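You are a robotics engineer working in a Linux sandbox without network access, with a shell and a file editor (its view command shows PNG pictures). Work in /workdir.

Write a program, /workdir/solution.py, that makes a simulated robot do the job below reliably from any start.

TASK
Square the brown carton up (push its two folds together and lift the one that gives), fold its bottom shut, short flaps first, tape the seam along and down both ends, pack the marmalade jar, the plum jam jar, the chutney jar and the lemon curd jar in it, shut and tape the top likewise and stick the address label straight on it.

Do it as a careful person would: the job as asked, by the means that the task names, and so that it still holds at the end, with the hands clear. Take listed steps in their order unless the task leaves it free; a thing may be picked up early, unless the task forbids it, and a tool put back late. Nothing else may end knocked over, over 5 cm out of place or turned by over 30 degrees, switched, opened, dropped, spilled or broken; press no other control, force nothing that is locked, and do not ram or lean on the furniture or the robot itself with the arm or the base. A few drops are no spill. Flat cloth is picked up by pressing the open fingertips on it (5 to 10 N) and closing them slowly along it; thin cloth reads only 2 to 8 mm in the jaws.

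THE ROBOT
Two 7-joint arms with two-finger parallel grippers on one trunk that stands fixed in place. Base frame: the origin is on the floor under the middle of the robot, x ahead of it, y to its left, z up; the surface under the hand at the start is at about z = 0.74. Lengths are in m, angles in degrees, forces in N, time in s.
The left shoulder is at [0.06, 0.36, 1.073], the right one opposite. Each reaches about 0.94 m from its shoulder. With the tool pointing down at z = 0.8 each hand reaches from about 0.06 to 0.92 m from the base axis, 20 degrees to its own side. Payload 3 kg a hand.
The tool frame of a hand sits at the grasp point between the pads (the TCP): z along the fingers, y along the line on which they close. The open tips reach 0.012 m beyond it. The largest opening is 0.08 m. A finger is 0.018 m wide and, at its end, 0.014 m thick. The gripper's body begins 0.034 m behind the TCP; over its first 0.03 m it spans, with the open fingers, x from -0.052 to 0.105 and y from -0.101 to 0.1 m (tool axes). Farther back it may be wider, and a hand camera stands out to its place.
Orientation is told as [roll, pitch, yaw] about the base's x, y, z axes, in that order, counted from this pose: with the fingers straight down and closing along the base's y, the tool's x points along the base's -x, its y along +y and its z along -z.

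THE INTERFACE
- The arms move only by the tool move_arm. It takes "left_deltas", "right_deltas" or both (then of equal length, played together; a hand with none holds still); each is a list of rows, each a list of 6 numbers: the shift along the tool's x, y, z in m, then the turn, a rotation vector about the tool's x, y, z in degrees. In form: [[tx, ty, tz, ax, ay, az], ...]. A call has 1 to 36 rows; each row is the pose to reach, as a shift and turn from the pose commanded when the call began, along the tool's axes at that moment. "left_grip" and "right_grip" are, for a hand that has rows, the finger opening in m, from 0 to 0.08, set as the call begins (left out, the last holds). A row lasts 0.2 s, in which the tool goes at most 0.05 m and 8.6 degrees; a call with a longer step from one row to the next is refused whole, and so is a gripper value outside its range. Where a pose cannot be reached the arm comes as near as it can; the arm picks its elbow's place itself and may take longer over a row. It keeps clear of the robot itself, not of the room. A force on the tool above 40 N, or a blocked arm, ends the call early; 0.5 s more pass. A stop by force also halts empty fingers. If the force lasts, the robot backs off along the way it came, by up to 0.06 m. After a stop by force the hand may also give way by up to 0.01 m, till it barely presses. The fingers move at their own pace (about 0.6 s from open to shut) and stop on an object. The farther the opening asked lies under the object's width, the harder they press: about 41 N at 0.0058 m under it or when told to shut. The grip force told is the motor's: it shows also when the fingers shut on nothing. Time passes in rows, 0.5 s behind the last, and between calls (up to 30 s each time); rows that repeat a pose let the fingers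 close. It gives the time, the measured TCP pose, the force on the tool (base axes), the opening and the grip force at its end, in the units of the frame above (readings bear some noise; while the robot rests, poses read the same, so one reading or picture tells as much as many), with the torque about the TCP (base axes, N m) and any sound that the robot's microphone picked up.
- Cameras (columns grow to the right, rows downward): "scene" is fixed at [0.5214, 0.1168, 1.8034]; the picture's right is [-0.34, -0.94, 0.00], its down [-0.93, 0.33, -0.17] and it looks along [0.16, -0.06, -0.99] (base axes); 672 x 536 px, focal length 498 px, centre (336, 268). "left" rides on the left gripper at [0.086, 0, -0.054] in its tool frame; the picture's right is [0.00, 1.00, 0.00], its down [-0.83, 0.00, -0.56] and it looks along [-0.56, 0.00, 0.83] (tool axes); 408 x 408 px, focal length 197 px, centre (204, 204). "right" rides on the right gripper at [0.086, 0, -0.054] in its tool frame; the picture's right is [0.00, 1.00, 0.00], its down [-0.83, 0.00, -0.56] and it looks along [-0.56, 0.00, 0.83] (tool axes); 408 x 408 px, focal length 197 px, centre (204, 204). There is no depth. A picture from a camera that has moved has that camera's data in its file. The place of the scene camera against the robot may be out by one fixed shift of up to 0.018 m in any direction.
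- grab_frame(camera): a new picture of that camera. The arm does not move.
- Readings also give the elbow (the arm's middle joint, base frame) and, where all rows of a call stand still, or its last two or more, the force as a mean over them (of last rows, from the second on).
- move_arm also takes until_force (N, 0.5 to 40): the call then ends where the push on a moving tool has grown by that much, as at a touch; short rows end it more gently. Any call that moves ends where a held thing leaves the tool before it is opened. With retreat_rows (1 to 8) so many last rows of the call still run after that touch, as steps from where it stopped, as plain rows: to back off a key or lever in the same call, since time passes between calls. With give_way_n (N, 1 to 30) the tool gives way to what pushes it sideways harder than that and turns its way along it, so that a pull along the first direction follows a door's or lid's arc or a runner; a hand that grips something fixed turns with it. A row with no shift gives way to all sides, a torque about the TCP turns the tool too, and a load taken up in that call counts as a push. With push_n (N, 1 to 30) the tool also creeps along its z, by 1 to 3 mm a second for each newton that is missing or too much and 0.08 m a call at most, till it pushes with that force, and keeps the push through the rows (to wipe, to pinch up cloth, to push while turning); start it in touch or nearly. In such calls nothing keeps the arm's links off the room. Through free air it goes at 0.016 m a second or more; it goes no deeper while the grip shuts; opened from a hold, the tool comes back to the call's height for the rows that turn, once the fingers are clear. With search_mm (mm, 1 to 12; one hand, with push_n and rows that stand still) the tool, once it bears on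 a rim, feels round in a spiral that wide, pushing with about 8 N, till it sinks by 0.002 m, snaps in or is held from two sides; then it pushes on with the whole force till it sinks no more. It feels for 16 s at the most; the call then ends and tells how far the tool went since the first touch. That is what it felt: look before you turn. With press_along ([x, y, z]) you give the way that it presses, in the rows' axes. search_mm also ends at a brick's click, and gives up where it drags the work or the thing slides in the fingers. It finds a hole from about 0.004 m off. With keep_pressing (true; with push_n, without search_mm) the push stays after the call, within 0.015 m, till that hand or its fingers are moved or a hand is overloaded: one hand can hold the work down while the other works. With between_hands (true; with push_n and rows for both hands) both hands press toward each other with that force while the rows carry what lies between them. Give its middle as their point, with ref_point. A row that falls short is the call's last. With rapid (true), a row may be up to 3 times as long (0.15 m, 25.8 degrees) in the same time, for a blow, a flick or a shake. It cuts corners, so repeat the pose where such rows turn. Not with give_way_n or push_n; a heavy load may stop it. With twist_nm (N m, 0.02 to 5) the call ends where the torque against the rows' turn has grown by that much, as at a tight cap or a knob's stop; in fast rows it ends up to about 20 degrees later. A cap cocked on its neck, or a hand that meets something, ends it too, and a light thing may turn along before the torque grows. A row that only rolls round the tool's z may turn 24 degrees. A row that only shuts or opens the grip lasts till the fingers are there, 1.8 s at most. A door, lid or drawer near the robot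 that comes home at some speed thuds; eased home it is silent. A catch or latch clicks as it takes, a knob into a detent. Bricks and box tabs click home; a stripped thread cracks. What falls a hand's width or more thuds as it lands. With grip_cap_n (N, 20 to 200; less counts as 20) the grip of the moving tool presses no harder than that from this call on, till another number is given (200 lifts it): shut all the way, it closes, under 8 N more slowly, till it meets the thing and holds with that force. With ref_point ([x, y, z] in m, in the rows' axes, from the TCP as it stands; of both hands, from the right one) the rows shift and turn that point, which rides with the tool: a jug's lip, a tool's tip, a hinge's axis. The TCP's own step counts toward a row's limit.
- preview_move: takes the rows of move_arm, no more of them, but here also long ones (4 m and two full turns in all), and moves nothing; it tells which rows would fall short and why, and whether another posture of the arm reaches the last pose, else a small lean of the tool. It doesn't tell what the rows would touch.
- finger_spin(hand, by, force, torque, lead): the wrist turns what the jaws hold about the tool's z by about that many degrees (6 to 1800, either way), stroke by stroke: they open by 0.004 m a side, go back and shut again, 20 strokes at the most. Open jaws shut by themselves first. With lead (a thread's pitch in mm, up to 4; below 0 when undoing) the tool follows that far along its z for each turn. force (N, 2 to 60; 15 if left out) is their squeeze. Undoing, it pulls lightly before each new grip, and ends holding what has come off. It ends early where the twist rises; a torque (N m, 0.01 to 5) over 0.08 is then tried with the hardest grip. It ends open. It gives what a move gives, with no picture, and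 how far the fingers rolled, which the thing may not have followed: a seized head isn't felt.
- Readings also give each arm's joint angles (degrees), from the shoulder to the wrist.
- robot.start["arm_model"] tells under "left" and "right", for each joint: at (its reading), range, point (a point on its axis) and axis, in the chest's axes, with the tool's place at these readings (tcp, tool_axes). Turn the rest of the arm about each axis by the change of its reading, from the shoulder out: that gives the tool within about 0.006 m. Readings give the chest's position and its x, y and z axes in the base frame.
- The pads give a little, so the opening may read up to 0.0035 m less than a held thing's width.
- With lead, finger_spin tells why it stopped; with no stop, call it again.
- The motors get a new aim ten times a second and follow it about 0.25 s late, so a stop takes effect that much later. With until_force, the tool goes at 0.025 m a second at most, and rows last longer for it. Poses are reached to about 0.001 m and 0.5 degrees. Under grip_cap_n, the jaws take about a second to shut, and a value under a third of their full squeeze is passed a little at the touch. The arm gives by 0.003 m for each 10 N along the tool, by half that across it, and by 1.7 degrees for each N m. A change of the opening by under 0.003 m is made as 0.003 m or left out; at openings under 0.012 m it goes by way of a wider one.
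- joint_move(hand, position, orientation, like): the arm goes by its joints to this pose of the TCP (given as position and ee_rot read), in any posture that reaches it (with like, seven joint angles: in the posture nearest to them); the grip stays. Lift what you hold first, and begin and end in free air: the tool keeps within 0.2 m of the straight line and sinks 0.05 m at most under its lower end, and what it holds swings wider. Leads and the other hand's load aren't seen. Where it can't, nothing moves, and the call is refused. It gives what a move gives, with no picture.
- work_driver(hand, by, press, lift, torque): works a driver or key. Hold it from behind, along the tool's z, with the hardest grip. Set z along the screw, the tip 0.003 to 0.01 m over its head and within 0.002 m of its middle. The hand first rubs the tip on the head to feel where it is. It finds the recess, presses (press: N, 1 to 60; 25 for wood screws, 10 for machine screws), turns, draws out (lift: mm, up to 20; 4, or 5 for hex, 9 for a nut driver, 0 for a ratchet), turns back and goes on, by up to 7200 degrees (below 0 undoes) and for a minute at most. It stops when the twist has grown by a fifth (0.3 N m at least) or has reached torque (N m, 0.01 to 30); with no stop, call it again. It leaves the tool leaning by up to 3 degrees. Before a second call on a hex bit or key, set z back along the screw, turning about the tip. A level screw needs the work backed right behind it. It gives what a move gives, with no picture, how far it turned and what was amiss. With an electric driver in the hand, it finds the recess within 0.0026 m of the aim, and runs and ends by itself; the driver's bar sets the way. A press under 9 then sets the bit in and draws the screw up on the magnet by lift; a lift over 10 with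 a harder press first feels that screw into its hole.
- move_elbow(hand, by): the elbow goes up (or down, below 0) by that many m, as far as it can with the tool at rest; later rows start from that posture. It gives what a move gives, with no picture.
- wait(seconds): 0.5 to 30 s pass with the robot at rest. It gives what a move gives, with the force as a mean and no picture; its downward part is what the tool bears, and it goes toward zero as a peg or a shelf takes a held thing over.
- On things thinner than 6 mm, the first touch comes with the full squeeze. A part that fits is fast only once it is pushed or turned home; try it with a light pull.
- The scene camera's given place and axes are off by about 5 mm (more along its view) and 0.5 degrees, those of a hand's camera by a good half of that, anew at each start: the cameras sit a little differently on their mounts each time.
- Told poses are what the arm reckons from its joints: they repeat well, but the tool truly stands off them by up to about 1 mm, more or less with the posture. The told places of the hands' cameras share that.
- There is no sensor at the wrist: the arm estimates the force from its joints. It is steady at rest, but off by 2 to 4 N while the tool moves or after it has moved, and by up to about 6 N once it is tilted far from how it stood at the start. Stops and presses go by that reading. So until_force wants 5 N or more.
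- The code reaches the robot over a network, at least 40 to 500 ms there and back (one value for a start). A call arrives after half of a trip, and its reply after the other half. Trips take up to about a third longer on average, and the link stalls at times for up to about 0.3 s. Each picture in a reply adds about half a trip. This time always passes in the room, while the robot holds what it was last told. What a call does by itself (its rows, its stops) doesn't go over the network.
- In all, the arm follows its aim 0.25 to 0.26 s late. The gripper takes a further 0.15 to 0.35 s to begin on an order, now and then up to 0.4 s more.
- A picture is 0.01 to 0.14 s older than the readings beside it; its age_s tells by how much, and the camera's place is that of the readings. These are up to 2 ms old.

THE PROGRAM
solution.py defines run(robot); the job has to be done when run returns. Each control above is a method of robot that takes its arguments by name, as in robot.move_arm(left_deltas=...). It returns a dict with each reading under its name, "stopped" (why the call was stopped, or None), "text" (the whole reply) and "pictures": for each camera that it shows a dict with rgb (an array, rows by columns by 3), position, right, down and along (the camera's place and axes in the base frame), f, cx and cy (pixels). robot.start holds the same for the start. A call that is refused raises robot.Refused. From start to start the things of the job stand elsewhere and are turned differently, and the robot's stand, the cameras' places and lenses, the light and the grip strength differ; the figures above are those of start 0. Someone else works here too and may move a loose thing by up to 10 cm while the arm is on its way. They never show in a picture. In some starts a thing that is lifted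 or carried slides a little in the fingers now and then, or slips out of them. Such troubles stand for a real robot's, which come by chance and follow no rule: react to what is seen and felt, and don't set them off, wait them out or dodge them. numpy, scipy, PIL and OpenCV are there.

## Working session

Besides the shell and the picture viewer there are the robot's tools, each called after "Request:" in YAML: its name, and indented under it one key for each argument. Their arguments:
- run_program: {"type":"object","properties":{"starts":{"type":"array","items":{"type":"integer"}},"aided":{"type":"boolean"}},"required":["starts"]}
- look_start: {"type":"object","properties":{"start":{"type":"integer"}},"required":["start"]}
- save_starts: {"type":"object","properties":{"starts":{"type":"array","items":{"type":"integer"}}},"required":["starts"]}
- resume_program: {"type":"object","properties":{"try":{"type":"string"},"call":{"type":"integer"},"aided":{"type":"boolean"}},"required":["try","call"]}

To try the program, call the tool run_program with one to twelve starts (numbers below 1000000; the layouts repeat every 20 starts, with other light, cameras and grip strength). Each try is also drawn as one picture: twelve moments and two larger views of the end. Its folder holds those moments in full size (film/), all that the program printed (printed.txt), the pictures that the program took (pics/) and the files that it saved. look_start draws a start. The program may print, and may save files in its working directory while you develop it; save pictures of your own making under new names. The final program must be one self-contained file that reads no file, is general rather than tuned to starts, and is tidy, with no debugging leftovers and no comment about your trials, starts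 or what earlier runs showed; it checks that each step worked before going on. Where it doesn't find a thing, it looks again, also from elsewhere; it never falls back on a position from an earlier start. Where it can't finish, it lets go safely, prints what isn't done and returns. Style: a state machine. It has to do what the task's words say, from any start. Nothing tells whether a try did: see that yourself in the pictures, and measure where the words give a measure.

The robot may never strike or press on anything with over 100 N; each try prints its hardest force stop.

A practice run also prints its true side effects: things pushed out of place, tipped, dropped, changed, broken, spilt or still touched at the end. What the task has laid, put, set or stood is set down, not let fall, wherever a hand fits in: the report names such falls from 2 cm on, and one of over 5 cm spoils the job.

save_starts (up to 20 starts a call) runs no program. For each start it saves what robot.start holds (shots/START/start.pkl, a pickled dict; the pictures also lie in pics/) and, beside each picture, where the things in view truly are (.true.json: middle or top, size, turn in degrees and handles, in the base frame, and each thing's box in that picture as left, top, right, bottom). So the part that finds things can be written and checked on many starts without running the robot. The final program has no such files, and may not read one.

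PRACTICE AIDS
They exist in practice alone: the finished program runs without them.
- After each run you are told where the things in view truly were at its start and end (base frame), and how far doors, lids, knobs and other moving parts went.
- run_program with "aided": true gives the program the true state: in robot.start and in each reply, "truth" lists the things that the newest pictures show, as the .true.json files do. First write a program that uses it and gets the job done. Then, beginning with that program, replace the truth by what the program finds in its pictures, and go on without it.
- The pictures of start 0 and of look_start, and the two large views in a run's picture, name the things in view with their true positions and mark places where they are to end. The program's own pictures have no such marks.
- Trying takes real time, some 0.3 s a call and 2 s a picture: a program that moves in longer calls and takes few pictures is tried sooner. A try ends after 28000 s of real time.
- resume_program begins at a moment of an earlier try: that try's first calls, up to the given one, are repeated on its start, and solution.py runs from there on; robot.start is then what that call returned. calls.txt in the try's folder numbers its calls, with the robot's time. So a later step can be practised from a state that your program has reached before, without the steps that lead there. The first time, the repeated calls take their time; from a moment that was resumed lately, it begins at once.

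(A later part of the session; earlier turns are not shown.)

```bash
cd /workdir; cat src/h_job.py
```

```text
# ---------------------------------------------------------------- the job

STATIONS = [(vec(.38, .2, 1.2), vec(.38, -.32, 1.2)), (vec(.55, .2, 1.15), vec(.55, -.32, 1.15)),
            (vec(.33, .1, 1.1), vec(.33, -.42, 1.1))]
STAGES = ('square the carton up', 'fold and tape its bottom', 'pack the jars', 'shut and tape its top', 'stick the label on')
MOST_TRIES = 9


class Job:
    """A state machine. Each state is a method that returns the next one's name.

    A state that moves the carton leaves guesses of how it may now lie or stand. The state 'inspect' looks,
    finds which came true and chooses from that what to do next, so a step that failed is done again.
    """

    def __init__(self, robot):
        self.robot = robot
        self.arms = Arms(robot)
        self.first_view = robot.start['pictures']['right'], self.arms.pose('right')
        self.cameras = {}
        self.room = self.carton = self.goal = None
        self.guesses = []
        self.history = []
        self.stage = 0
        self.loads = {}
        self.droop = USUAL_DROOP
        self.right_taped = False
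        self.free_slots = list(SLOTS)

    def run(self):
        state = 'survey'
        while state != 'done':
            self.history.append((state, self.stage))
            if state != 'inspect' and self.tries(state) > MOST_TRIES or self.tries('recover') > MOST_TRIES:
                return self.give_up()
            try:
                state = getattr(self, state)()
            except (Setback, self.robot.Refused) as trouble:
                print(f'{state}: {trouble}')
                state = 'recover'
        print('The carton is packed, taped and labelled.')

    def tries(self, state):
        return self.history.count((state, self.stage))

    def expect(self, **changes):
        """Notes what the carton should come to; it may also stay as it is."""
        self.guesses = [replace(self.carton, **changes), self.carton]

    # ------------------------------------------------------------ looking

    def look(self, hand):
        shot, tool = self.robot.grab_frame(camera=hand)['pictures'][hand], self.arms.pose(hand)
        if hand not in self.cameras:
            self.cameras[hand] = calibration(shot, tool)
        return Picture(shot, tool, self.arms.gap(hand), *self.cameras[hand])

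    def overview(self, hand):
        """A picture of one side of the table, from another place after each setback."""
        station = STATIONS[self.tries('recover') % len(STATIONS)][HANDS.index(hand)]
        self.arms.travel(**{hand: (station, down())}, grips=(OPEN, OPEN))
        return self.look(hand)

    def home_in(self, hand, name, place, hover, find):
        """Hovers over a thing till it shows where it is expected, and gives that place."""
        for _ in range(4):
            self.arms.travel(**{hand: hover(place)}, grips=(OPEN, OPEN))
            seen = find(self.look(hand), place) or find(self.overview(hand), place)
            if not seen:
                break
            if seen.distance(place) < .012:
                return seen
            place = seen
        raise Setback(f'the {name} is not to be found')

    def survey(self):
        left, right = (self.overview(hand) for hand in HANDS)
        flat = max((locate([right], Carton(Place()).shape, Place(x, -.22, -90), .11, 180) for x in (.42, .64)),
                   key=lambda found: found[1])
        gun = locate([right], GUN, Place(.55, -.52), .25, 60)
        tray = locate([left], TRAY, Place(.5, .15), .25, 45)
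        label = locate([left], LABEL, Place(.68, .12), .22, 45)
        for name, (_, quality), least in (('carton', flat, .09), ('tape gun', gun, .25), ('tray', tray, .2), ('label', label, .18)):
            if quality < least:
                raise Setback(f'the {name} is not to be seen')
        edge = table_edge([left, right])
        leaflet, quality = locate([right, Picture(*self.first_view, OPEN, *self.cameras['right'])],
                                  LEAFLET, Place(.75, -.22), .2, 25)
        self.room = Room(edge, leaflet if quality > .2 else Place(edge + .44, flat[0].y), tray[0], label[0], gun[0], {})
        jars = find_jars([left], tray[0], .2, len(LID_TINT), [self.room.feeder])
        self.room.jars = name_jars(left, [place for place, _ in jars], list(LID_TINT))
        self.guesses = [Carton(flat[0])]
        return 'inspect'

    def inspect(self):
        """Sees how the carton is, and so what is to be done next."""
        height = max(guess.rim + .19 if guess.standing else TABLE + .33 for guess in self.guesses)
        views = dict(zip(HANDS, end_views(self.guesses[0].place, height + .04 * (self.tries('recover') % 2))))
        views = {hand: view for hand, view in views.items() if hand not in self.loads}
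        self.arms.travel(**views, grips=(OPEN, OPEN))
        pictures = {hand: self.look(hand) for hand in views}
        for reach, swing in ((.03, 20), (.15, 60)):
            carton, quality = recognise(list(pictures.values()), self.guesses, reach, swing)
            if quality > .08:
                break
        else:
            raise Setback('the carton is not to be seen')
        self.carton, self.guesses = carton, [carton]
        if not carton.standing:
            return self.next_while_lying()
        if carton.sealed and self.free_slots:
            return self.next_while_packing(list(pictures.values()))
        return self.next_while_shutting(pictures)

    def at_site(self, work, state):
        """The state, or first a shove to a place that suits it better."""
        shoves = [done for done, _ in self.history[-6:] if done == 'shove']
        self.goal = self.room.better_site(self.carton, work) if len(shoves) < 3 else None
        return 'shove' if self.goal else state

    def next_while_lying(self):
        if self.carton.skew > 45:
            return 'stand'
        return self.at_site(at_flat_site, 'square') if self.carton.skew < 8 else 'square'

    def next_while_packing(self, pictures):
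        carton, self.stage = self.carton, 2
        if max(carton.flaps[:2]) > -45:
            return 'spread_long'
        if max(carton.flaps[2:]) > -45:
            return 'spread_short'
        self.free_slots = [slot for slot in SLOTS if locate(pictures, JAR, carton.place.shifted(*slot), .01, 0)[1] < .2]
        return 'pack' if self.free_slots else 'inspect'

    def next_while_shutting(self, pictures):
        carton = self.carton
        self.stage = max(self.stage, 3 if carton.sealed else 1)
        long, short = min(carton.flaps[:2]), min(carton.flaps[2:])
        if long > 75:
            if 'right' in pictures:
                self.right_taped = taped(pictures['right'], carton, 1)
            if not self.right_taped:
                return self.at_site(at_tape_site, 'hold_down')
            if not taped(pictures['left'], carton, -1):
                return 'turn_round'
        if self.loads:
            return 'return_gun'
        if long > 75:
            return self.next_while_labelling(pictures) if carton.sealed else self.at_site(at_tumble_site, 'tumble')
        if max(carton.flaps[:2]) < 15 and short < (50 if carton.sealed else 80):
            return 'fold_short'
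        return 'shut_top' if carton.sealed else 'fold_long' if long < 33 else 'hold_down'

    def next_while_labelling(self, pictures):
        self.stage = 4
        spot = label_spot(self.carton)
        place, quality = locate(list(pictures.values()), label_shape(self.carton.rim + .002), spot, .03, 25)
        if quality < .2:
            return self.at_site(at_label_site, 'take_label')
        if abs(place.yaw - spot.yaw) > 5:
            print('The label is not straight.')
        self.arms.park(*HANDS)
        return 'done'

    # ------------------------------------------------------------ turning the carton

    def shove(self, extra_turn=0):
        """Slides the carton to the goal with the open left hand on it. Circling lets it turn with the hand."""
        arms, start, goal = self.arms, self.carton.place, self.goal
        swing = 1.1 * (goal.yaw + extra_turn - start.yaw)
        laps = max(2, round(abs(swing) / 25))

        def pose(share, z):
            radius = .014 * min(1, 1.5 * laps * share, 1.5 * laps * (1 - share))
            return start.toward(goal, share).at(z=z) + radius * heading(360 * laps * share), down(swing * (share - .5) - 90)
        self.expect(place=goal)
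        top = .014 + (self.carton.rim if self.carton.standing else TABLE + 2 * CARD + WIDTH * sind(self.carton.skew))
        arms.travel(pose(0, top + .12), None if self.loads else PARKED['right'], (OPEN, None))
        arms.go('left', pose(0, top + .02))
        arms.go('left', pose(0, top + .003), step=.006)
        arms.press('left', 12)
        arms.press('left', 12, *(pose(share, arms.aim['left'][0][2]) for share in np.linspace(0, 1, 9 * laps + 1)[1:]))
        arms.let_up('left', .08)
        return 'inspect'

    def turn_round(self):
        self.goal = self.room.site(self.carton, at_tape_site)
        self.right_taped = False
        return self.shove(180)

    def square(self):
        """Pushes the folds together, lifting the right one, and folds the tube over so that it stays open."""
        arms, place, start = self.arms, self.carton.place, self.carton.skew
        arms.travel(*raised(on_folds(place, start, 0, -.02), .15), (0, 0))
        seen = fit_carton([self.look(hand) for hand in HANDS], self.carton, .12, 30)
        if seen.place.distance(place) > .01 or abs(seen.place.yaw - place.yaw) > 4:
            self.guesses = [seen, self.carton]
            return 'inspect'
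        goal = self.room.site(replace(self.carton, skew=60), at_lying_site)
        self.expect(place=goal, skew=60)
        if start < 8:
            arms.both(beside_folds(place, -.008, .025, .03))
            arms.both(beside_folds(place, -.008, .003, .009), step=.008)
            arms.both(beside_folds(place, .005, .003, .009), beside_folds(place, .005, .006, .028),
                      beside_folds(place, .009, .006, .028), step=.004)
        else:
            arms.both(on_folds(place, start, 1, -.02), step=.02)
        opening = [on_folds(place.toward(goal, np.interp(skew, [50, 120], [0, 1])), skew,
                            np.interp(skew, [8, 25, 60, 76, 120], [1, 2, 4, 8, 28]),
                            np.interp(skew, [8, 20, 40, 80], [.018, .012, .008, .004]))
                   for skew in (*range(10, 20, 2), *range(20, 35, 3), *range(36, 121, 4)) if skew > start]
        easing = [on_folds(goal, skew, np.interp(skew, [55, 76, 120], [1, 6, 28]), 0) for skew in range(116, 54, -4)]
        arms.both(*opening, *easing, step=.02, twist=6)
        loose = [moved(pose, side * goal.u * .02) for side, pose in zip(SIDES, easing[-1])]
        arms.both(raised(loose, .02), [above(loose[0], .24), above(loose[1], .14)])
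        return 'inspect'

    def stand(self):
        """Tips the lying carton up by its upper flap, so that its open end points up."""
        arms, carton = self.arms, self.carton
        goal = self.room.site(replace(carton, standing=True), at_bench)
        pinch = tipping(carton, goal, 0)
        before = moved(pinch, -.07 * unit(pinch[1][:, 2] * (1, 1, 0)) + UP * .01)
        self.expect(place=goal, standing=True)
        arms.travel(above(before, .14), PARKED['right'], (OPEN, OPEN))
        arms.go('left', before)
        arms.go('left', pinch, step=.02)
        if not .001 < arms.grip('left', 0, rows=5) < .01:
            raise Setback('the flap is not between the fingers')
        arms.go('left', *(tipping(carton, goal, angle) for angle in np.linspace(0, 90, 19)[1:]))
        arms.grip('left', .04)
        arms.go('left', backed(arms.aim['left'], .1))
        arms.park('left')
        return 'inspect'

    def tumble(self):
        """Rolls the taped carton onto its side between the fingertips."""
        arms, start = self.arms, self.carton.place
        lying = Carton(start, sealed=True, skew=90)
        goal = self.room.site(lying, at_lying_site)
        self.guesses = [replace(lying, place=goal), self.carton]
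        arms.travel(*[(start.at(side * .22, z=self.carton.rim + .14), down(start.yaw + 90)) for side in SIDES], (0, 0))
        arms.both(tumbling(start, 0, .05, .06), tumbling(start, 0, .015))
        arms.both(tumbling(start, 0, -.004), step=.005)
        arms.both(*(tumbling(start.toward(goal, angle / 90), angle, -.004, .01) for angle in range(0, 91, 10)), step=.02)
        arms.both(tumbling(goal, 90, -.004), tumbling(goal, 90, .015), step=.005)
        arms.both(tumbling(goal, 90, .04, .14))
        arms.park(*HANDS)
        return 'inspect'

    # ------------------------------------------------------------ flaps

    def fold(self, poses, start, end):
        """Brings both hands down outside two flaps, folds them in and lets them go."""
        outside = poses(self.carton, start, .025)
        self.arms.travel(*raised(outside, .12), (OPEN, OPEN) if poses is folding_short else (0, 0))
        self.arms.both(outside)
        self.arms.both(*(poses(self.carton, angle) for angle in sweep(start, end)), step=.015)
        self.arms.both(*(poses(self.carton, angle) for angle in sweep(end, 30, 20)), step=.025)
        self.arms.both(raised(poses(self.carton, 30), .11))
        return 'inspect'

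    def fold_short(self):
        """Folds the short flaps in as far as there is room, since they spring back."""
        end, rest = (120, 66) if self.carton.sealed else (168, 98)
        self.expect(skew=90, flaps=(*self.carton.flaps[:2], rest, rest))
        return self.fold(folding_short, min(self.carton.flaps[2:]), end)

    def fold_long(self):
        self.expect(flaps=(47, 47, 98, 98))
        return self.fold(folding_long, min(self.carton.flaps[:2]), 92)

    def spread(self, long):
        """Bends two flaps outward, out of the way of the hand with a jar."""
        arms, flaps = self.arms, self.carton.flaps
        self.expect(flaps=(-69, -69, *flaps[2:]) if long else (*flaps[:2], -69, -69))
        start = max(0, *(flaps[:2] if long else flaps[2:])) + 8
        arms.travel(*raised(spreading(self.carton, long, start), .08), (0, 0))
        arms.both(*(spreading(self.carton, long, angle) for angle in sweep(start, -135)), step=.015)
        arms.both(spreading(self.carton, long, -100), raised(spreading(self.carton, long, -80), .12), step=.025)
        return 'inspect'

    def spread_long(self):
        return self.spread(True)

    def spread_short(self):
        return self.spread(False)

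    def shut_top(self):
        """Folds the top's long flaps over the short ones, and ends with the left hand holding both down."""
        arms, carton = self.arms, self.carton
        near, far = carton.flaps[:2]

        def poses(angle, gap=0.):
            return folding_long(carton, angle, gap, .045)
        self.expect(flaps=(24, 24, 90, 90))
        arms.travel(above(poses(near, .02)[0], .12), holding_short(carton, .12), (0, OPEN))
        if near < 15:
            arms.both((poses(near, .02)[0], holding_short(carton, .07)))
            arms.go('right', holding_short(carton, -.017), step=.015)
        else:
            arms.go('left', poses(near, .02)[0])
        arms.go('left', *(poses(angle)[0] for angle in sweep(near, 45)), step=.02)
        arms.go('right', holding_short(carton, .1), step=.025)
        arms.go('right', above(poses(far, .02)[1], .09), poses(far, .02)[1], grip=0)
        arms.go('right', *(poses(angle)[1] for angle in sweep(far, 45)), step=.02)
        arms.both(*(poses(angle) for angle in sweep(52, 88)), step=.015)
        arms.press('right', 12)
        arms.go('left', poses(60)[0], poses(30)[0], above(poses(15)[0], .05), step=.025)
        arms.go('left', above(straddling_near(carton, 10), .06), straddling_near(carton, 10), grip=STRADDLE)
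        arms.go('left', *(straddling_near(carton, angle) for angle in sweep(20, 86)), step=.015)
        arms.press('left', 18, keep_pressing=True)
        arms.let_up('right', .03)
        arms.go('right', moved(arms.aim['right'], .12 * (UP + carton.place.u)))
        return 'take_gun'

    def hold_down(self):
        """Presses both long flaps shut with the left hand and keeps them so."""
        arms, carton = self.arms, self.carton
        arms.travel(straddling(carton, .12), None if self.loads else PARKED['right'], (.07, None))
        arms.go('left', straddling(carton, .065))
        arms.go('left', straddling(carton, .025), step=.012)
        arms.go('left', straddling(carton, .002), step=.006, grip=.05)
        arms.press('left', 18, keep_pressing=True)
        return 'lay_tape' if self.loads else 'take_gun'

    # ------------------------------------------------------------ tape

    def take_gun(self):
        arms = self.arms

        def find(picture, near):
            found = (locate([picture], GUN, near, reach, swing) for reach, swing in ((.03, 12), (.3, 180)))
            return next((place for place, quality in found if quality > .25), None)
        place = self.home_in('right', 'tape gun', self.room.gun, lambda gun: above(gun_at_rest(gun), .14), find)
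        if place.distance(self.room.gun) < .12 and not self.tries('lay_tape'):
            self.room.gun = place
        arms.go('right', above(gun_at_rest(place), .03), grip=.06)
        arms.go('right', gun_at_rest(place), step=.015)
        if not .017 < arms.grip('right', 0, rows=5) < .028:
            raise Setback('the handle is not between the fingers')
        self.droop = USUAL_DROOP
        self.loads['right'] = gun_at_rest(self.room.gun, self.droop)
        arms.go('right', above(gun_at_rest(place), .12), step=.02)
        arms.go('right', above(gun_at_rest(place), .3))
        return 'lay_tape'

    def lay_tape(self):
        """Rolls tape from just left of the seam's middle to the right end, and down that end."""
        arms, carton = self.arms, self.carton

        def roller(u, z, pitch):
            return taping(carton, u, z, pitch, self.droop)
        self.expect(flaps=(90, 90, 90, 90))
        arms.go('right', roller(.25, .1, 55), roller(.1, .07, 55))
        self.centre_gun()
        arms.go('right', roller(-.02, .028, 55), step=.007)
        if not arms.touch('right', -UP, .028):
            raise Setback('the roller does not meet the top')
        z = (arms.aim['right'][0] - roller(0, 0, 55)[0])[2] - .0025
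        arms.go('right', roller(-.02, z, 55), roller(-.02, z, 55), roller(.097, z, 55), step=.008)
        arms.go('right', roller(.105, .03, 50), roller(.136, .02, 25), roller(.136, -.002, 12), step=.012, twist=6)
        if not arms.touch('right', -carton.place.u, .034):
            raise Setback('the roller does not meet the end wall')
        u = (arms.aim['right'][0] - roller(0, 0, 12)[0]) @ carton.place.u - .0045
        arms.go('right', roller(u, -.002, 12), roller(u, -.002, 12), roller(u, -.05, 12), step=.005)
        arms.go('right', roller(.14, -.05, 12), roller(.22, -.02, 35), roller(.28, .06, 55), step=.025, twist=6)
        arms.let_up('left', .08)
        self.right_taped = True
        return 'inspect'

    def centre_gun(self):
        """Brings the roller over the seam. The left camera sees from its tape how far the gun has drooped."""
        place = self.carton.place
        for _ in range(4):
            self.arms.go('right', taping(self.carton, -.02, .04, 55, self.droop))
            face = [place.at(-.032, 0, self.carton.rim + z) for z in np.arange(.038, .06, .002)]
            offset, clearness = band(self.look('left'), 'tape', face, place.w, TAPE_WIDTH)
            if clearness < .3:
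                break
            if abs(offset) < .004:
                self.loads['right'] = gun_at_rest(self.room.gun, self.droop)
                return
            self.droop -= math.degrees(offset / (GUN_ROLLER - GUN_HANDLE)[0])
        raise Setback('the gun does not come over the seam')

    def return_gun(self):
        self.put_back('right')
        return 'inspect'

    def put_back(self, hand):
        """Sets what a hand holds down where it was taken from."""
        arms, pose = self.arms, self.loads[hand]
        arms.travel(**{hand: above(pose, .27)})
        arms.go(hand, above(pose, .035))
        arms.go(hand, above(pose, .012), step=.008)
        arms.touch(hand, -UP, .02, step=.002)
        arms.grip(hand, .06)
        del self.loads[hand]
        arms.go(hand, backed(arms.aim[hand], .08), above(backed(arms.aim[hand], .08), .18))
        arms.park(hand)

    # ------------------------------------------------------------ jars

    def pack(self):
        """Takes the next jar by its lid and lowers it into a free slot till the hand meets the rim."""
        arms, carton, jars = self.arms, self.carton, self.room.jars
        if not jars:
            raise Setback('a jar is missing from the carton')
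        name, axes = next(iter(jars)), down(carton.place.yaw + 90)
        taboo = [self.room.feeder, Block(carton.place, LENGTH / 2, WIDTH / 2, 1)]

        def find(picture, near):
            found = find_jars([picture], near, .02, 1, taboo)
            if found[0][1] < .25:
                others = [Block(place, .02, .02, 1) for other, place in jars.items() if other != name]
                found = find_jars([picture], near, .25, 1, taboo + others)
            return found[0][0] if found[0][1] > .25 else None
        arms.travel((jars[name].at(z=1), axes), PARKED['right'])
        jars[name] = self.home_in('left', name + ' jar', jars[name], lambda jar: (jar.at(z=.91), axes), find)
        pick = jars[name].at(z=JAR_TOP - .003), axes
        arms.go('left', above(pick, .035), grip=.068)
        arms.go('left', pick, step=.015)
        if not .041 < arms.grip('left', 0) < .052:
            raise Setback('the jar is not between the fingers')
        self.loads['left'] = pick
        slot = carton.place.at(*self.free_slots[0], carton.rim), axes
        arms.go('left', above(pick, .05), above(pick, .16), step=.03)
        arms.go('left', above(slot, .115), above(slot, .02))
        arms.go('left', above(slot, -.026), step=.012)
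        arms.touch('left', -UP, .01, step=.002)
        arms.grip('left', .056)
        del self.loads['left'], jars[name]
        arms.go('left', above(slot, .12))
        return 'inspect'

    # ------------------------------------------------------------ label

    def take_label(self):
        """Pinches the label's free end and peels it off the feeder."""
        arms = self.arms

        def find(picture, near):
            place, quality = locate([picture], LABEL, near, .12, 30)
            return place if quality > .18 else None
        arms.travel((self.room.label.at(-.08, z=1.03), down(self.room.label.yaw)), PARKED['right'])
        label = self.room.label = self.home_in('left', 'label', self.room.label,
                                               lambda place: (place.at(-.03, z=.98), down(place.yaw)), find)
        pinch = backed(pinching(label.at(.017 - LABEL_LENGTH / 2, z=LABEL_HEIGHT + .001), label.yaw), .012)
        arms.go('left', above(backed(pinch, .06), .1), backed(pinch, .04), grip=.04)
        arms.go('left', pinch, step=.012)
        arms.grip('left', 0)
        arms.go('left', above(backed(pinch, .03), .02), step=.008)
        arms.go('left', above(backed(pinch, .08), .14), step=.02)
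        return 'stick_label'

    def stick_label(self):
        """Lays the label from its far end on, which the right hand pins while the left one lets go."""
        arms, carton = self.arms, self.carton
        u = carton.place.u
        arms.travel(lowering_label(carton, .18), dabbing(carton, .13, 0, .1), (None, OPEN))
        arms.go('left', lowering_label(carton, .12))
        self.look('right')
        arms.move({'left': [lowering_label(carton, .088)], 'right': [arms.aim['right']]}, {'right': 0}, step=.015)
        arms.go('left', *(lowering_label(carton, height) for height in (.07, .05, .03)), step=.006)
        self.dab(.04, 0)
        arms.grip('left', .012, rows=3)
        arms.go('left', moved(arms.aim['left'], UP * .008 - u * .02), moved(arms.aim['left'], UP * .03 - u * .05), step=.006)
        arms.go('left', moved(arms.aim['left'], UP * .12 - u * .08))
        for spot in ((0, 0), (-.04, -.018), (-.04, .018)):
            arms.go('right', above(arms.aim['right'], .015))
            self.dab(*spot)
        arms.go('right', above(arms.aim['right'], .1))
        return 'inspect'

    def dab(self, u, w):
        self.arms.go('right', dabbing(self.carton, u, w, .015), step=.03)
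        if not self.arms.touch('right', -UP, .025):
            raise Setback('the fingers do not meet the top')

    # ------------------------------------------------------------ trouble

    def recover(self):
        """Frees the hands, so that a fresh look can tell how to go on."""
        arms = self.arms
        arms.accept(*HANDS)
        self.loads = {hand: pose for hand, pose in self.loads.items() if arms.gap(hand) > .012}
        for hand in reversed(HANDS):
            if hand not in self.loads:
                arms.grip(hand, min(OPEN, arms.gap(hand) + .012), rows=2)
                arms.go(hand, backed(arms.aim[hand], .03), step=.01)
            arms.go(hand, above(arms.aim[hand], max(.02, 1.06 - arms.aim[hand][0][2])), step=.03)
        for hand in list(self.loads):
            self.put_back(hand)
        arms.park(*HANDS)
        return 'inspect' if self.guesses else 'survey'

    def give_up(self):
        with suppress(Setback, self.robot.Refused):
            self.recover()
        print('Not done:', ', '.join(STAGES[self.stage:]))


def run(robot):
    Job(robot).run()
```

```bash
cd /workdir; cat src/a_base.py src/e_arms.py src/f_poses.py
```

```text
"""Erect a flat carton, tape its bottom, pack four jars, tape its top and label it.

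Lengths are in metres and angles in degrees, in the robot's base frame. A carton's own
axes are u (along its long walls, from the robot's left to its right) and w (away from
the robot). Everything is located with the two hand cameras.
"""
import math
from contextlib import suppress
from dataclasses import dataclass, replace
from functools import cached_property

import cv2
import numpy as np
from scipy.optimize import linear_sum_assignment
from scipy.spatial.transform import Rotation

TABLE = 0.74
HANDS, SIDES = ('left', 'right'), (-1, 1)
OPEN = .08


class Setback(Exception):
    """A step did not come out as planned."""


# ---------------------------------------------------------------- geometry

def vec(*values):
    return np.array(values, float)


UP = vec(0, 0, 1)
DOWNWARD = np.diag([-1., 1., -1.])


def sind(a):
    return math.sin(math.radians(a))


def cosd(a):
    return math.cos(math.radians(a))


def wrap(a, period=360):
    return (a + period / 2) % period - period / 2


def sweep(start, end, step=10):
    """Angles from start to end, a step apart at the most."""
    return np.linspace(start, end, math.ceil(abs(end - start) / step) + 1)


def unit(v):
    return v / np.linalg.norm(v)


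def heading(yaw):
    return vec(cosd(yaw), sind(yaw), 0)


def turn(axis, angle):
    return Rotation.from_rotvec(unit(axis) * angle, degrees=True).as_matrix()


def angle_between(a, b):
    return math.degrees(Rotation.from_matrix(a.T @ b).magnitude())


def between(a, b, share):
    return a @ Rotation.from_rotvec(Rotation.from_matrix(a.T @ b).as_rotvec() * share).as_matrix()


def down(yaw=0.):
    """Tool axes with the fingers straight down and the camera looking towards yaw."""
    return turn(UP, yaw) @ DOWNWARD


def tool_axes(z, x):
    """Tool axes with the fingers along z and the camera on the side x."""
    z = unit(z)
    x = unit(x - z * (x @ z))
    return np.column_stack([x, np.cross(z, x), z])


def leaning(toward, angle, camera):
    """Tool axes with the fingers pointing down and, by angle, toward a level direction."""
    return tool_axes(toward * sind(angle) - UP * cosd(angle), camera)


def tip_at(point, axes, tip=(0, 0, 0)):
    """The tool pose that brings a point given in tool axes to a place."""
    return point - axes @ vec(*tip), axes


def moved(pose, shift):
    return pose[0] + shift, pose[1]


def above(pose, height):
    return moved(pose, UP * height)


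def raised(poses, height):
    return [above(pose, height) for pose in poses]


def backed(pose, distance):
    """The pose drawn back along the fingers."""
    return moved(pose, -distance * pose[1][:, 2])


@dataclass(frozen=True)
class Place:
    """A position and heading on the table."""
    x: float = 0.
    y: float = 0.
    yaw: float = 0.

    @property
    def u(self):
        return heading(self.yaw)

    @property
    def w(self):
        return heading(self.yaw + 90)

    def at(self, u=0., w=0., z=TABLE):
        return vec(self.x, self.y, z) + u * self.u + w * self.w

    def toward(self, other, share):
        return Place(self.x + (other.x - self.x) * share, self.y + (other.y - self.y) * share,
                     self.yaw + (other.yaw - self.yaw) * share)

    def distance(self, other):
        return math.hypot(self.x - other.x, self.y - other.y)

    def shifted(self, u=0., w=0., yaw=0.):
        return Place(*self.at(u, w)[:2], self.yaw + yaw)



# ---------------------------------------------------------------- the two arms

SHOULDER = {'left': vec(.06, .36, 1.073), 'right': vec(.06, -.36, 1.073)}
PARKED = {'left': (vec(.45, .15, 1.1), down()), 'right': (vec(.48, -.55, 1.1), down())}
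WRIST_MIDDLE = {'left': -60, 'right': 40}
EASY_POSTURE = [10, -5, 5, 125, 0, 60, 15]


def facing(hand, axes):
    """The yaw of a tool, counted within the turn that this hand's wrist has."""
    _, _, z, w = Rotation.from_matrix(axes @ DOWNWARD).as_quat()
    return WRIST_MIDDLE[hand] + wrap(2 * math.degrees(math.atan2(z, w)) - WRIST_MIDDLE[hand])


class Arms:
    """Moves the hands through poses given in the base frame. A pose is (position, axes)."""

    def __init__(self, robot):
        self.robot = robot
        self.reading = robot.start
        self.aim = {hand: self.pose(hand) for hand in HANDS}

    def pose(self, hand):
        axes = Rotation.from_euler('xyz', self.reading[hand + '_ee_rot'], degrees=True).as_matrix() @ DOWNWARD
        return vec(*self.reading[hand + '_position']), axes

    def gap(self, hand):
        return self.reading[hand + '_finger_gap']

    def accept(self, *hands):
        """Go on from where the hands have come to."""
        for hand in hands:
            self.aim[hand] = self.pose(hand)

    def divide(self, paths, step, twist):
        """Cuts the paths into rows, so that the hands pass their n-th poses together."""
        rows = {hand: [] for hand in paths}
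        last = {hand: self.aim[hand] for hand in paths}
        for leg in range(max(map(len, paths.values()))):
            goal = {hand: path[min(leg, len(path) - 1)] for hand, path in paths.items()}
            count = math.ceil(max(max(np.linalg.norm(goal[hand][0] - last[hand][0]) / step,
                                      angle_between(last[hand][1], goal[hand][1]) / twist, .1) for hand in paths))
            for hand in paths:
                (start, axes), (end, final) = last[hand], goal[hand]
                rows[hand] += [(start + (end - start) * share, between(axes, final, share))
                               for share in np.arange(1, count + 1) / count]
            last = goal
        return rows

    def move(self, paths, grips=None, step=.045, twist=8, **options):
        """Follows the paths. Returns True if a touch that was asked for ended the move."""
        rows = self.divide(paths, step, twist)
        grips = {hand + '_grip': float(gap) for hand, gap in (grips or {}).items() if gap is not None}
        for first in range(0, len(next(iter(rows.values()))), 36):
            batch = {hand: poses[first:first + 36] for hand, poses in rows.items()}
            deltas = {hand + '_deltas': [self.delta(hand, pose) for pose in poses] for hand, poses in batch.items()}
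            self.reading = self.robot.move_arm(**deltas, **grips, **options)
            grips = {}
            if self.reading['stopped']:
                self.accept(*HANDS)
                if 'until_force' in options:
                    return True
                raise Setback(self.reading['stopped'])
            for hand, poses in batch.items():
                self.aim[hand] = poses[-1]
                if 'push_n' in options:
                    self.accept(hand)
                elif any(key.startswith(hand + ' hand out of reach') for key in self.reading):
                    self.accept(hand)
                    (place, axes), (wanted, final) = self.aim[hand], poses[-1]
                    if np.linalg.norm(place - wanted) > .005 or angle_between(axes, final) > 3:
                        raise Setback(f'the {hand} hand cannot reach {np.round(wanted, 2)}')
        return False

    def delta(self, hand, pose):
        start, axes = self.aim[hand]
        return [*(axes.T @ (pose[0] - start)).tolist(),
                *Rotation.from_matrix(axes.T @ pose[1]).as_rotvec(degrees=True).tolist()]

    def go(self, hand, *poses, grip=None, **options):
        return self.move({hand: poses}, {hand: grip}, **options)

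    def both(self, *pairs, grip=None, **options):
        self.move(dict(zip(HANDS, zip(*pairs))), dict.fromkeys(HANDS, grip), **options)

    def travel(self, left=None, right=None, grips=(None, None)):
        """Goes through free air, turning each wrist the way round that it can."""
        paths = {}
        for hand, goal in zip(HANDS, (left, right)):
            if goal is not None:
                start = self.aim[hand]
                yaws = [facing(hand, axes) for _, axes in (start, goal)]
                halfway = down(np.mean(yaws)) if np.ptp(yaws) > 120 else between(start[1], goal[1], .5)
                paths[hand] = [((start[0] + goal[0]) / 2, halfway), goal]
        self.move(paths, {hand: gap for hand, gap in zip(HANDS, grips) if hand in paths})

    def park(self, *hands):
        """Takes the hands aside and unwinds their arms."""
        self.travel(**{hand: PARKED[hand] for hand in hands})
        for hand in hands:
            if np.abs(np.subtract(self.reading[hand + '_joint angles'], EASY_POSTURE)[[2, 4]]).max() > 45:
                self.reading = self.robot.joint_move(hand=hand, position=PARKED[hand][0].tolist(),
                                                     orientation=[0, 0, 0], like=EASY_POSTURE)
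                self.accept(hand)

    def grip(self, hand, gap, rows=4, **options):
        self.go(hand, *[self.aim[hand]] * rows, grip=gap, **options)
        return self.gap(hand)

    def press(self, hand, force, *poses, **options):
        """Bears down with a force, on the spot or along a path."""
        downward = (self.aim[hand][1].T @ -UP).tolist()
        self.go(hand, *(poses or [self.aim[hand]] * 4), push_n=force, press_along=downward, **options)

    def let_up(self, hand, height):
        """Ends a press. The arm gave way under it, so its aim is read anew once it rests in the air."""
        self.go(hand, *[above(self.aim[hand], height)] * 4, step=.03)
        self.accept(hand)

    def touch(self, hand, direction, travel, step=.003):
        """Feels its way along a direction. Returns True at a touch."""
        return self.go(hand, moved(self.aim[hand], direction * travel), step=step, until_force=5)


# ---------------------------------------------------------------- where the hands go
# Functions for both hands give the left and the right hand's pose.

FRONT_TIP, BACK_PAD = (.009, 0, .012), (-.009, 0, .005)
GUN_HEIGHT, GUN_HANDLE, GUN_ROLLER = .769, vec(-.048, -.0165, 0), vec(.142, -.05, 0)
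USUAL_DROOP, TAPE_WIDTH = 30, .048
STRADDLE = .06
SLOTS = [(.041, -.033), (.041, .033), (-.041, -.033), (-.041, .033)]


def end_views(place, height):
    """Both cameras looking down at the carton from beyond its ends."""
    place = replace(place, yaw=np.clip(place.yaw, -130, -70))
    return [(place.at(side * .12, z=height), down(place.yaw + 90 + 90 * side)) for side in SIDES]


def beside_folds(place, inward, left_height, right_height):
    """Shut fingers at the two folds of the flat carton."""
    half = (LENGTH + WIDTH) / 2 - inward
    return [tip_at(place.at(-half, z=TABLE + left_height), leaning(place.u, 5, place.u), FRONT_TIP),
            tip_at(place.at(half, z=TABLE + right_height), leaning(place.u, 4, place.u), BACK_PAD)]


def on_folds(place, skew, tilt, squeeze):
    """Shut fingers on the two folds of the lying carton, whose left fold is lifted by a tilt."""
    u, opened = place.u, min(1, skew / 60)
    base = LENGTH * (u * cosd(tilt) - UP * sind(tilt))
    span = base + WIDTH * (u * cosd(skew - tilt) + UP * sind(skew - tilt))
    left, along = place.at(-span @ u / 2, z=TABLE + .0045 - base[2]), unit(span)
    return [tip_at(left + along * (squeeze / 2 - .002 * opened) - UP * .001,
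                   leaning(u, max(5, skew - tilt - 27), u), FRONT_TIP),
            tip_at(left + span - along * (squeeze / 2 - .003 * opened),
                   leaning(u, max(4, math.degrees(math.asin(along[2]))), u), BACK_PAD)]


def tipping(carton, goal, angle):
    """The left hand pinching the upper flap of the lying carton and tipping it up by an angle."""
    share, bend = min(angle / 70, 1), np.interp(angle, [0, 28], [12, 0])
    place = carton.place.toward(goal, share)
    far, height = WALL + (CARD if carton.sealed else FLAP), WIDTH * sind(carton.skew) + .005
    pivot = place.at(WIDTH / 2 * cosd(carton.skew) - .05, far - (far + height / 2) * share, TABLE + .006 * (1 - angle / 90))
    pinch = -place.w * (far + WALL + .06 * cosd(bend)) + UP * (height + .06 * sind(bend))
    pointing = heading(place.yaw + 90 - np.clip(carton.place.yaw + 136, 15, 40))
    return (pivot + turn(place.u, -angle) @ pinch,
            turn(place.u, -max(angle, 28)) @ tool_axes(pointing, np.cross(UP, pointing)))


def tumbling(place, angle, gap, lift=0.):
    """Shut fingertips on both end walls of the bottom-up carton, rolling it away by an angle."""
    u, half_height, half_width = place.u, WALL + FLAP / 2, WIDTH / 2 + CARD / 2
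    middle = place.at(z=TABLE + half_height * cosd(angle) + half_width * sind(angle) + lift)
    spot = middle + turn(u, -angle) @ (UP * (half_height - .02) - place.w * (half_width - .02))
    return [tip_at(spot + side * u * (END + gap), turn(u, 65 - angle) @ tool_axes(-side * u, UP), (0, 0, .012))
            for side in SIDES]


def behind_flap(hinge, outward, angle, face, radius, thickness):
    """The middle of a fingertip that holds a flap at an angle; the finger's face leans out by face."""
    def along(a):
        return UP * cosd(a) - outward * sind(a)
    if angle < -face:
        return hinge + FLAP * along(angle) - (FLAP - radius) * along(-face) + thickness * along(-face - 90)
    return hinge + radius * along(angle) + thickness * along(angle - 90)


def folding_short(carton, angle, gap=0.):
    """The inner finger of each open hand behind a short flap."""
    lean = np.interp(angle, [-40, 30, 130, 165], [13, 20, 20, 13])
    radius = np.interp(angle, [0, 90, 120, 165], [.058, .042, .04, .028])
    poses = []
    for side in SIDES:
        outward = side * carton.place.u
        point = behind_flap(carton.top + outward * .104 - UP * .004, outward, angle, lean - 11, radius, .009)
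        poses.append(tip_at(point + outward * gap, leaning(-outward, lean, -carton.place.w), (0, side * .047, .005)))
    return poses


def folding_long(carton, angle, gap=0., right_shift=0.):
    """Shut fingers behind the long flaps, the left hand at the near one."""
    lean, radius = np.interp(angle, [-40, 30], [20, 42]), np.interp(angle, [0, 90], [.058, .048])
    poses = []
    for side, shift in zip(SIDES, (0, right_shift)):
        outward = side * carton.place.w
        point = behind_flap(carton.place.at(shift, side * WIDTH / 2, carton.rim), outward, angle, lean, radius, .011)
        poses.append(tip_at(point + outward * gap, leaning(-outward, lean, outward), (0, 0, .004)))
    return poses


def spreading(carton, long, angle):
    """Shut fingers inside the long or the short flaps, holding them at an angle."""
    across, half, drop, lean = (carton.place.w, .074, 0, 22) if long else (carton.place.u, .104, .004, 15)
    return [tip_at(carton.top - UP * drop + outward * (half - .06 * sind(angle) - .012 * cosd(angle))
                   + UP * (.06 * cosd(angle) - .012 * sind(angle)), leaning(-outward, lean, outward), (0, 0, .004))
            for outward in (-across, across)]


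def holding_short(carton, height):
    """The open right hand with one finger on each short flap."""
    return carton.place.at(0, .046, carton.rim + height), leaning(-carton.place.w, 6, carton.place.w)


def straddling(carton, height, w=0.):
    """The left hand at the left end with one finger on each long flap."""
    return tip_at(carton.place.at(-.078, w, carton.rim + .002 + height),
                  leaning(carton.place.u, 28, -carton.place.u), FRONT_TIP)


def straddling_near(carton, angle):
    """The straddling hand with its near finger behind the near flap."""
    return straddling(carton, .045 * cosd(angle) + .002 * sind(angle),
                      (STRADDLE - WIDTH) / 2 + .045 * sind(angle) - .002 * cosd(angle))


def gripping_gun(handle, gun_axes, droop):
    """The right hand on the gun, whose nose has sunk about the pads by a droop."""
    return handle, gun_axes @ turn(vec(0, 1, 0), -droop) @ DOWNWARD


def gun_at_rest(place, droop=0.):
    return gripping_gun(place.at(*GUN_HANDLE[:2], GUN_HEIGHT), turn(UP, place.yaw), droop)


def taping(carton, u, z, pitch, droop):
    """The gun upright over the seam, with its roller's axis at u and z from the middle of the top."""
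    nose = -carton.place.u * cosd(pitch) - UP * sind(pitch)
    axes = tool_axes(carton.place.w, nose)
    return gripping_gun(carton.place.at(u, 0, carton.rim + z) + axes @ (GUN_HANDLE - GUN_ROLLER), axes, droop)


def pinching(point, yaw, pitch=50):
    """Fingers pointing along a heading and downward, closing on something level."""
    return point, leaning(heading(yaw), pitch, heading(yaw + 90))


def label_spot(carton):
    return carton.place.shifted(w=.028)


def lowering_label(carton, height):
    """The left hand at a height over the top, with the hanging label's far end over its place."""
    back = np.interp(height, [.03, .05, .07, .084], [.102, .095, .084, .073])
    return pinching(label_spot(carton).at(.055 - back, z=carton.rim + .002 + height), carton.place.yaw)


def dabbing(carton, u, w, height):
    """The shut right hand at a height over a point of the label."""
    return label_spot(carton).at(u, w, carton.rim + .0155 + height), leaning(-carton.place.u, 10, carton.place.u)
```

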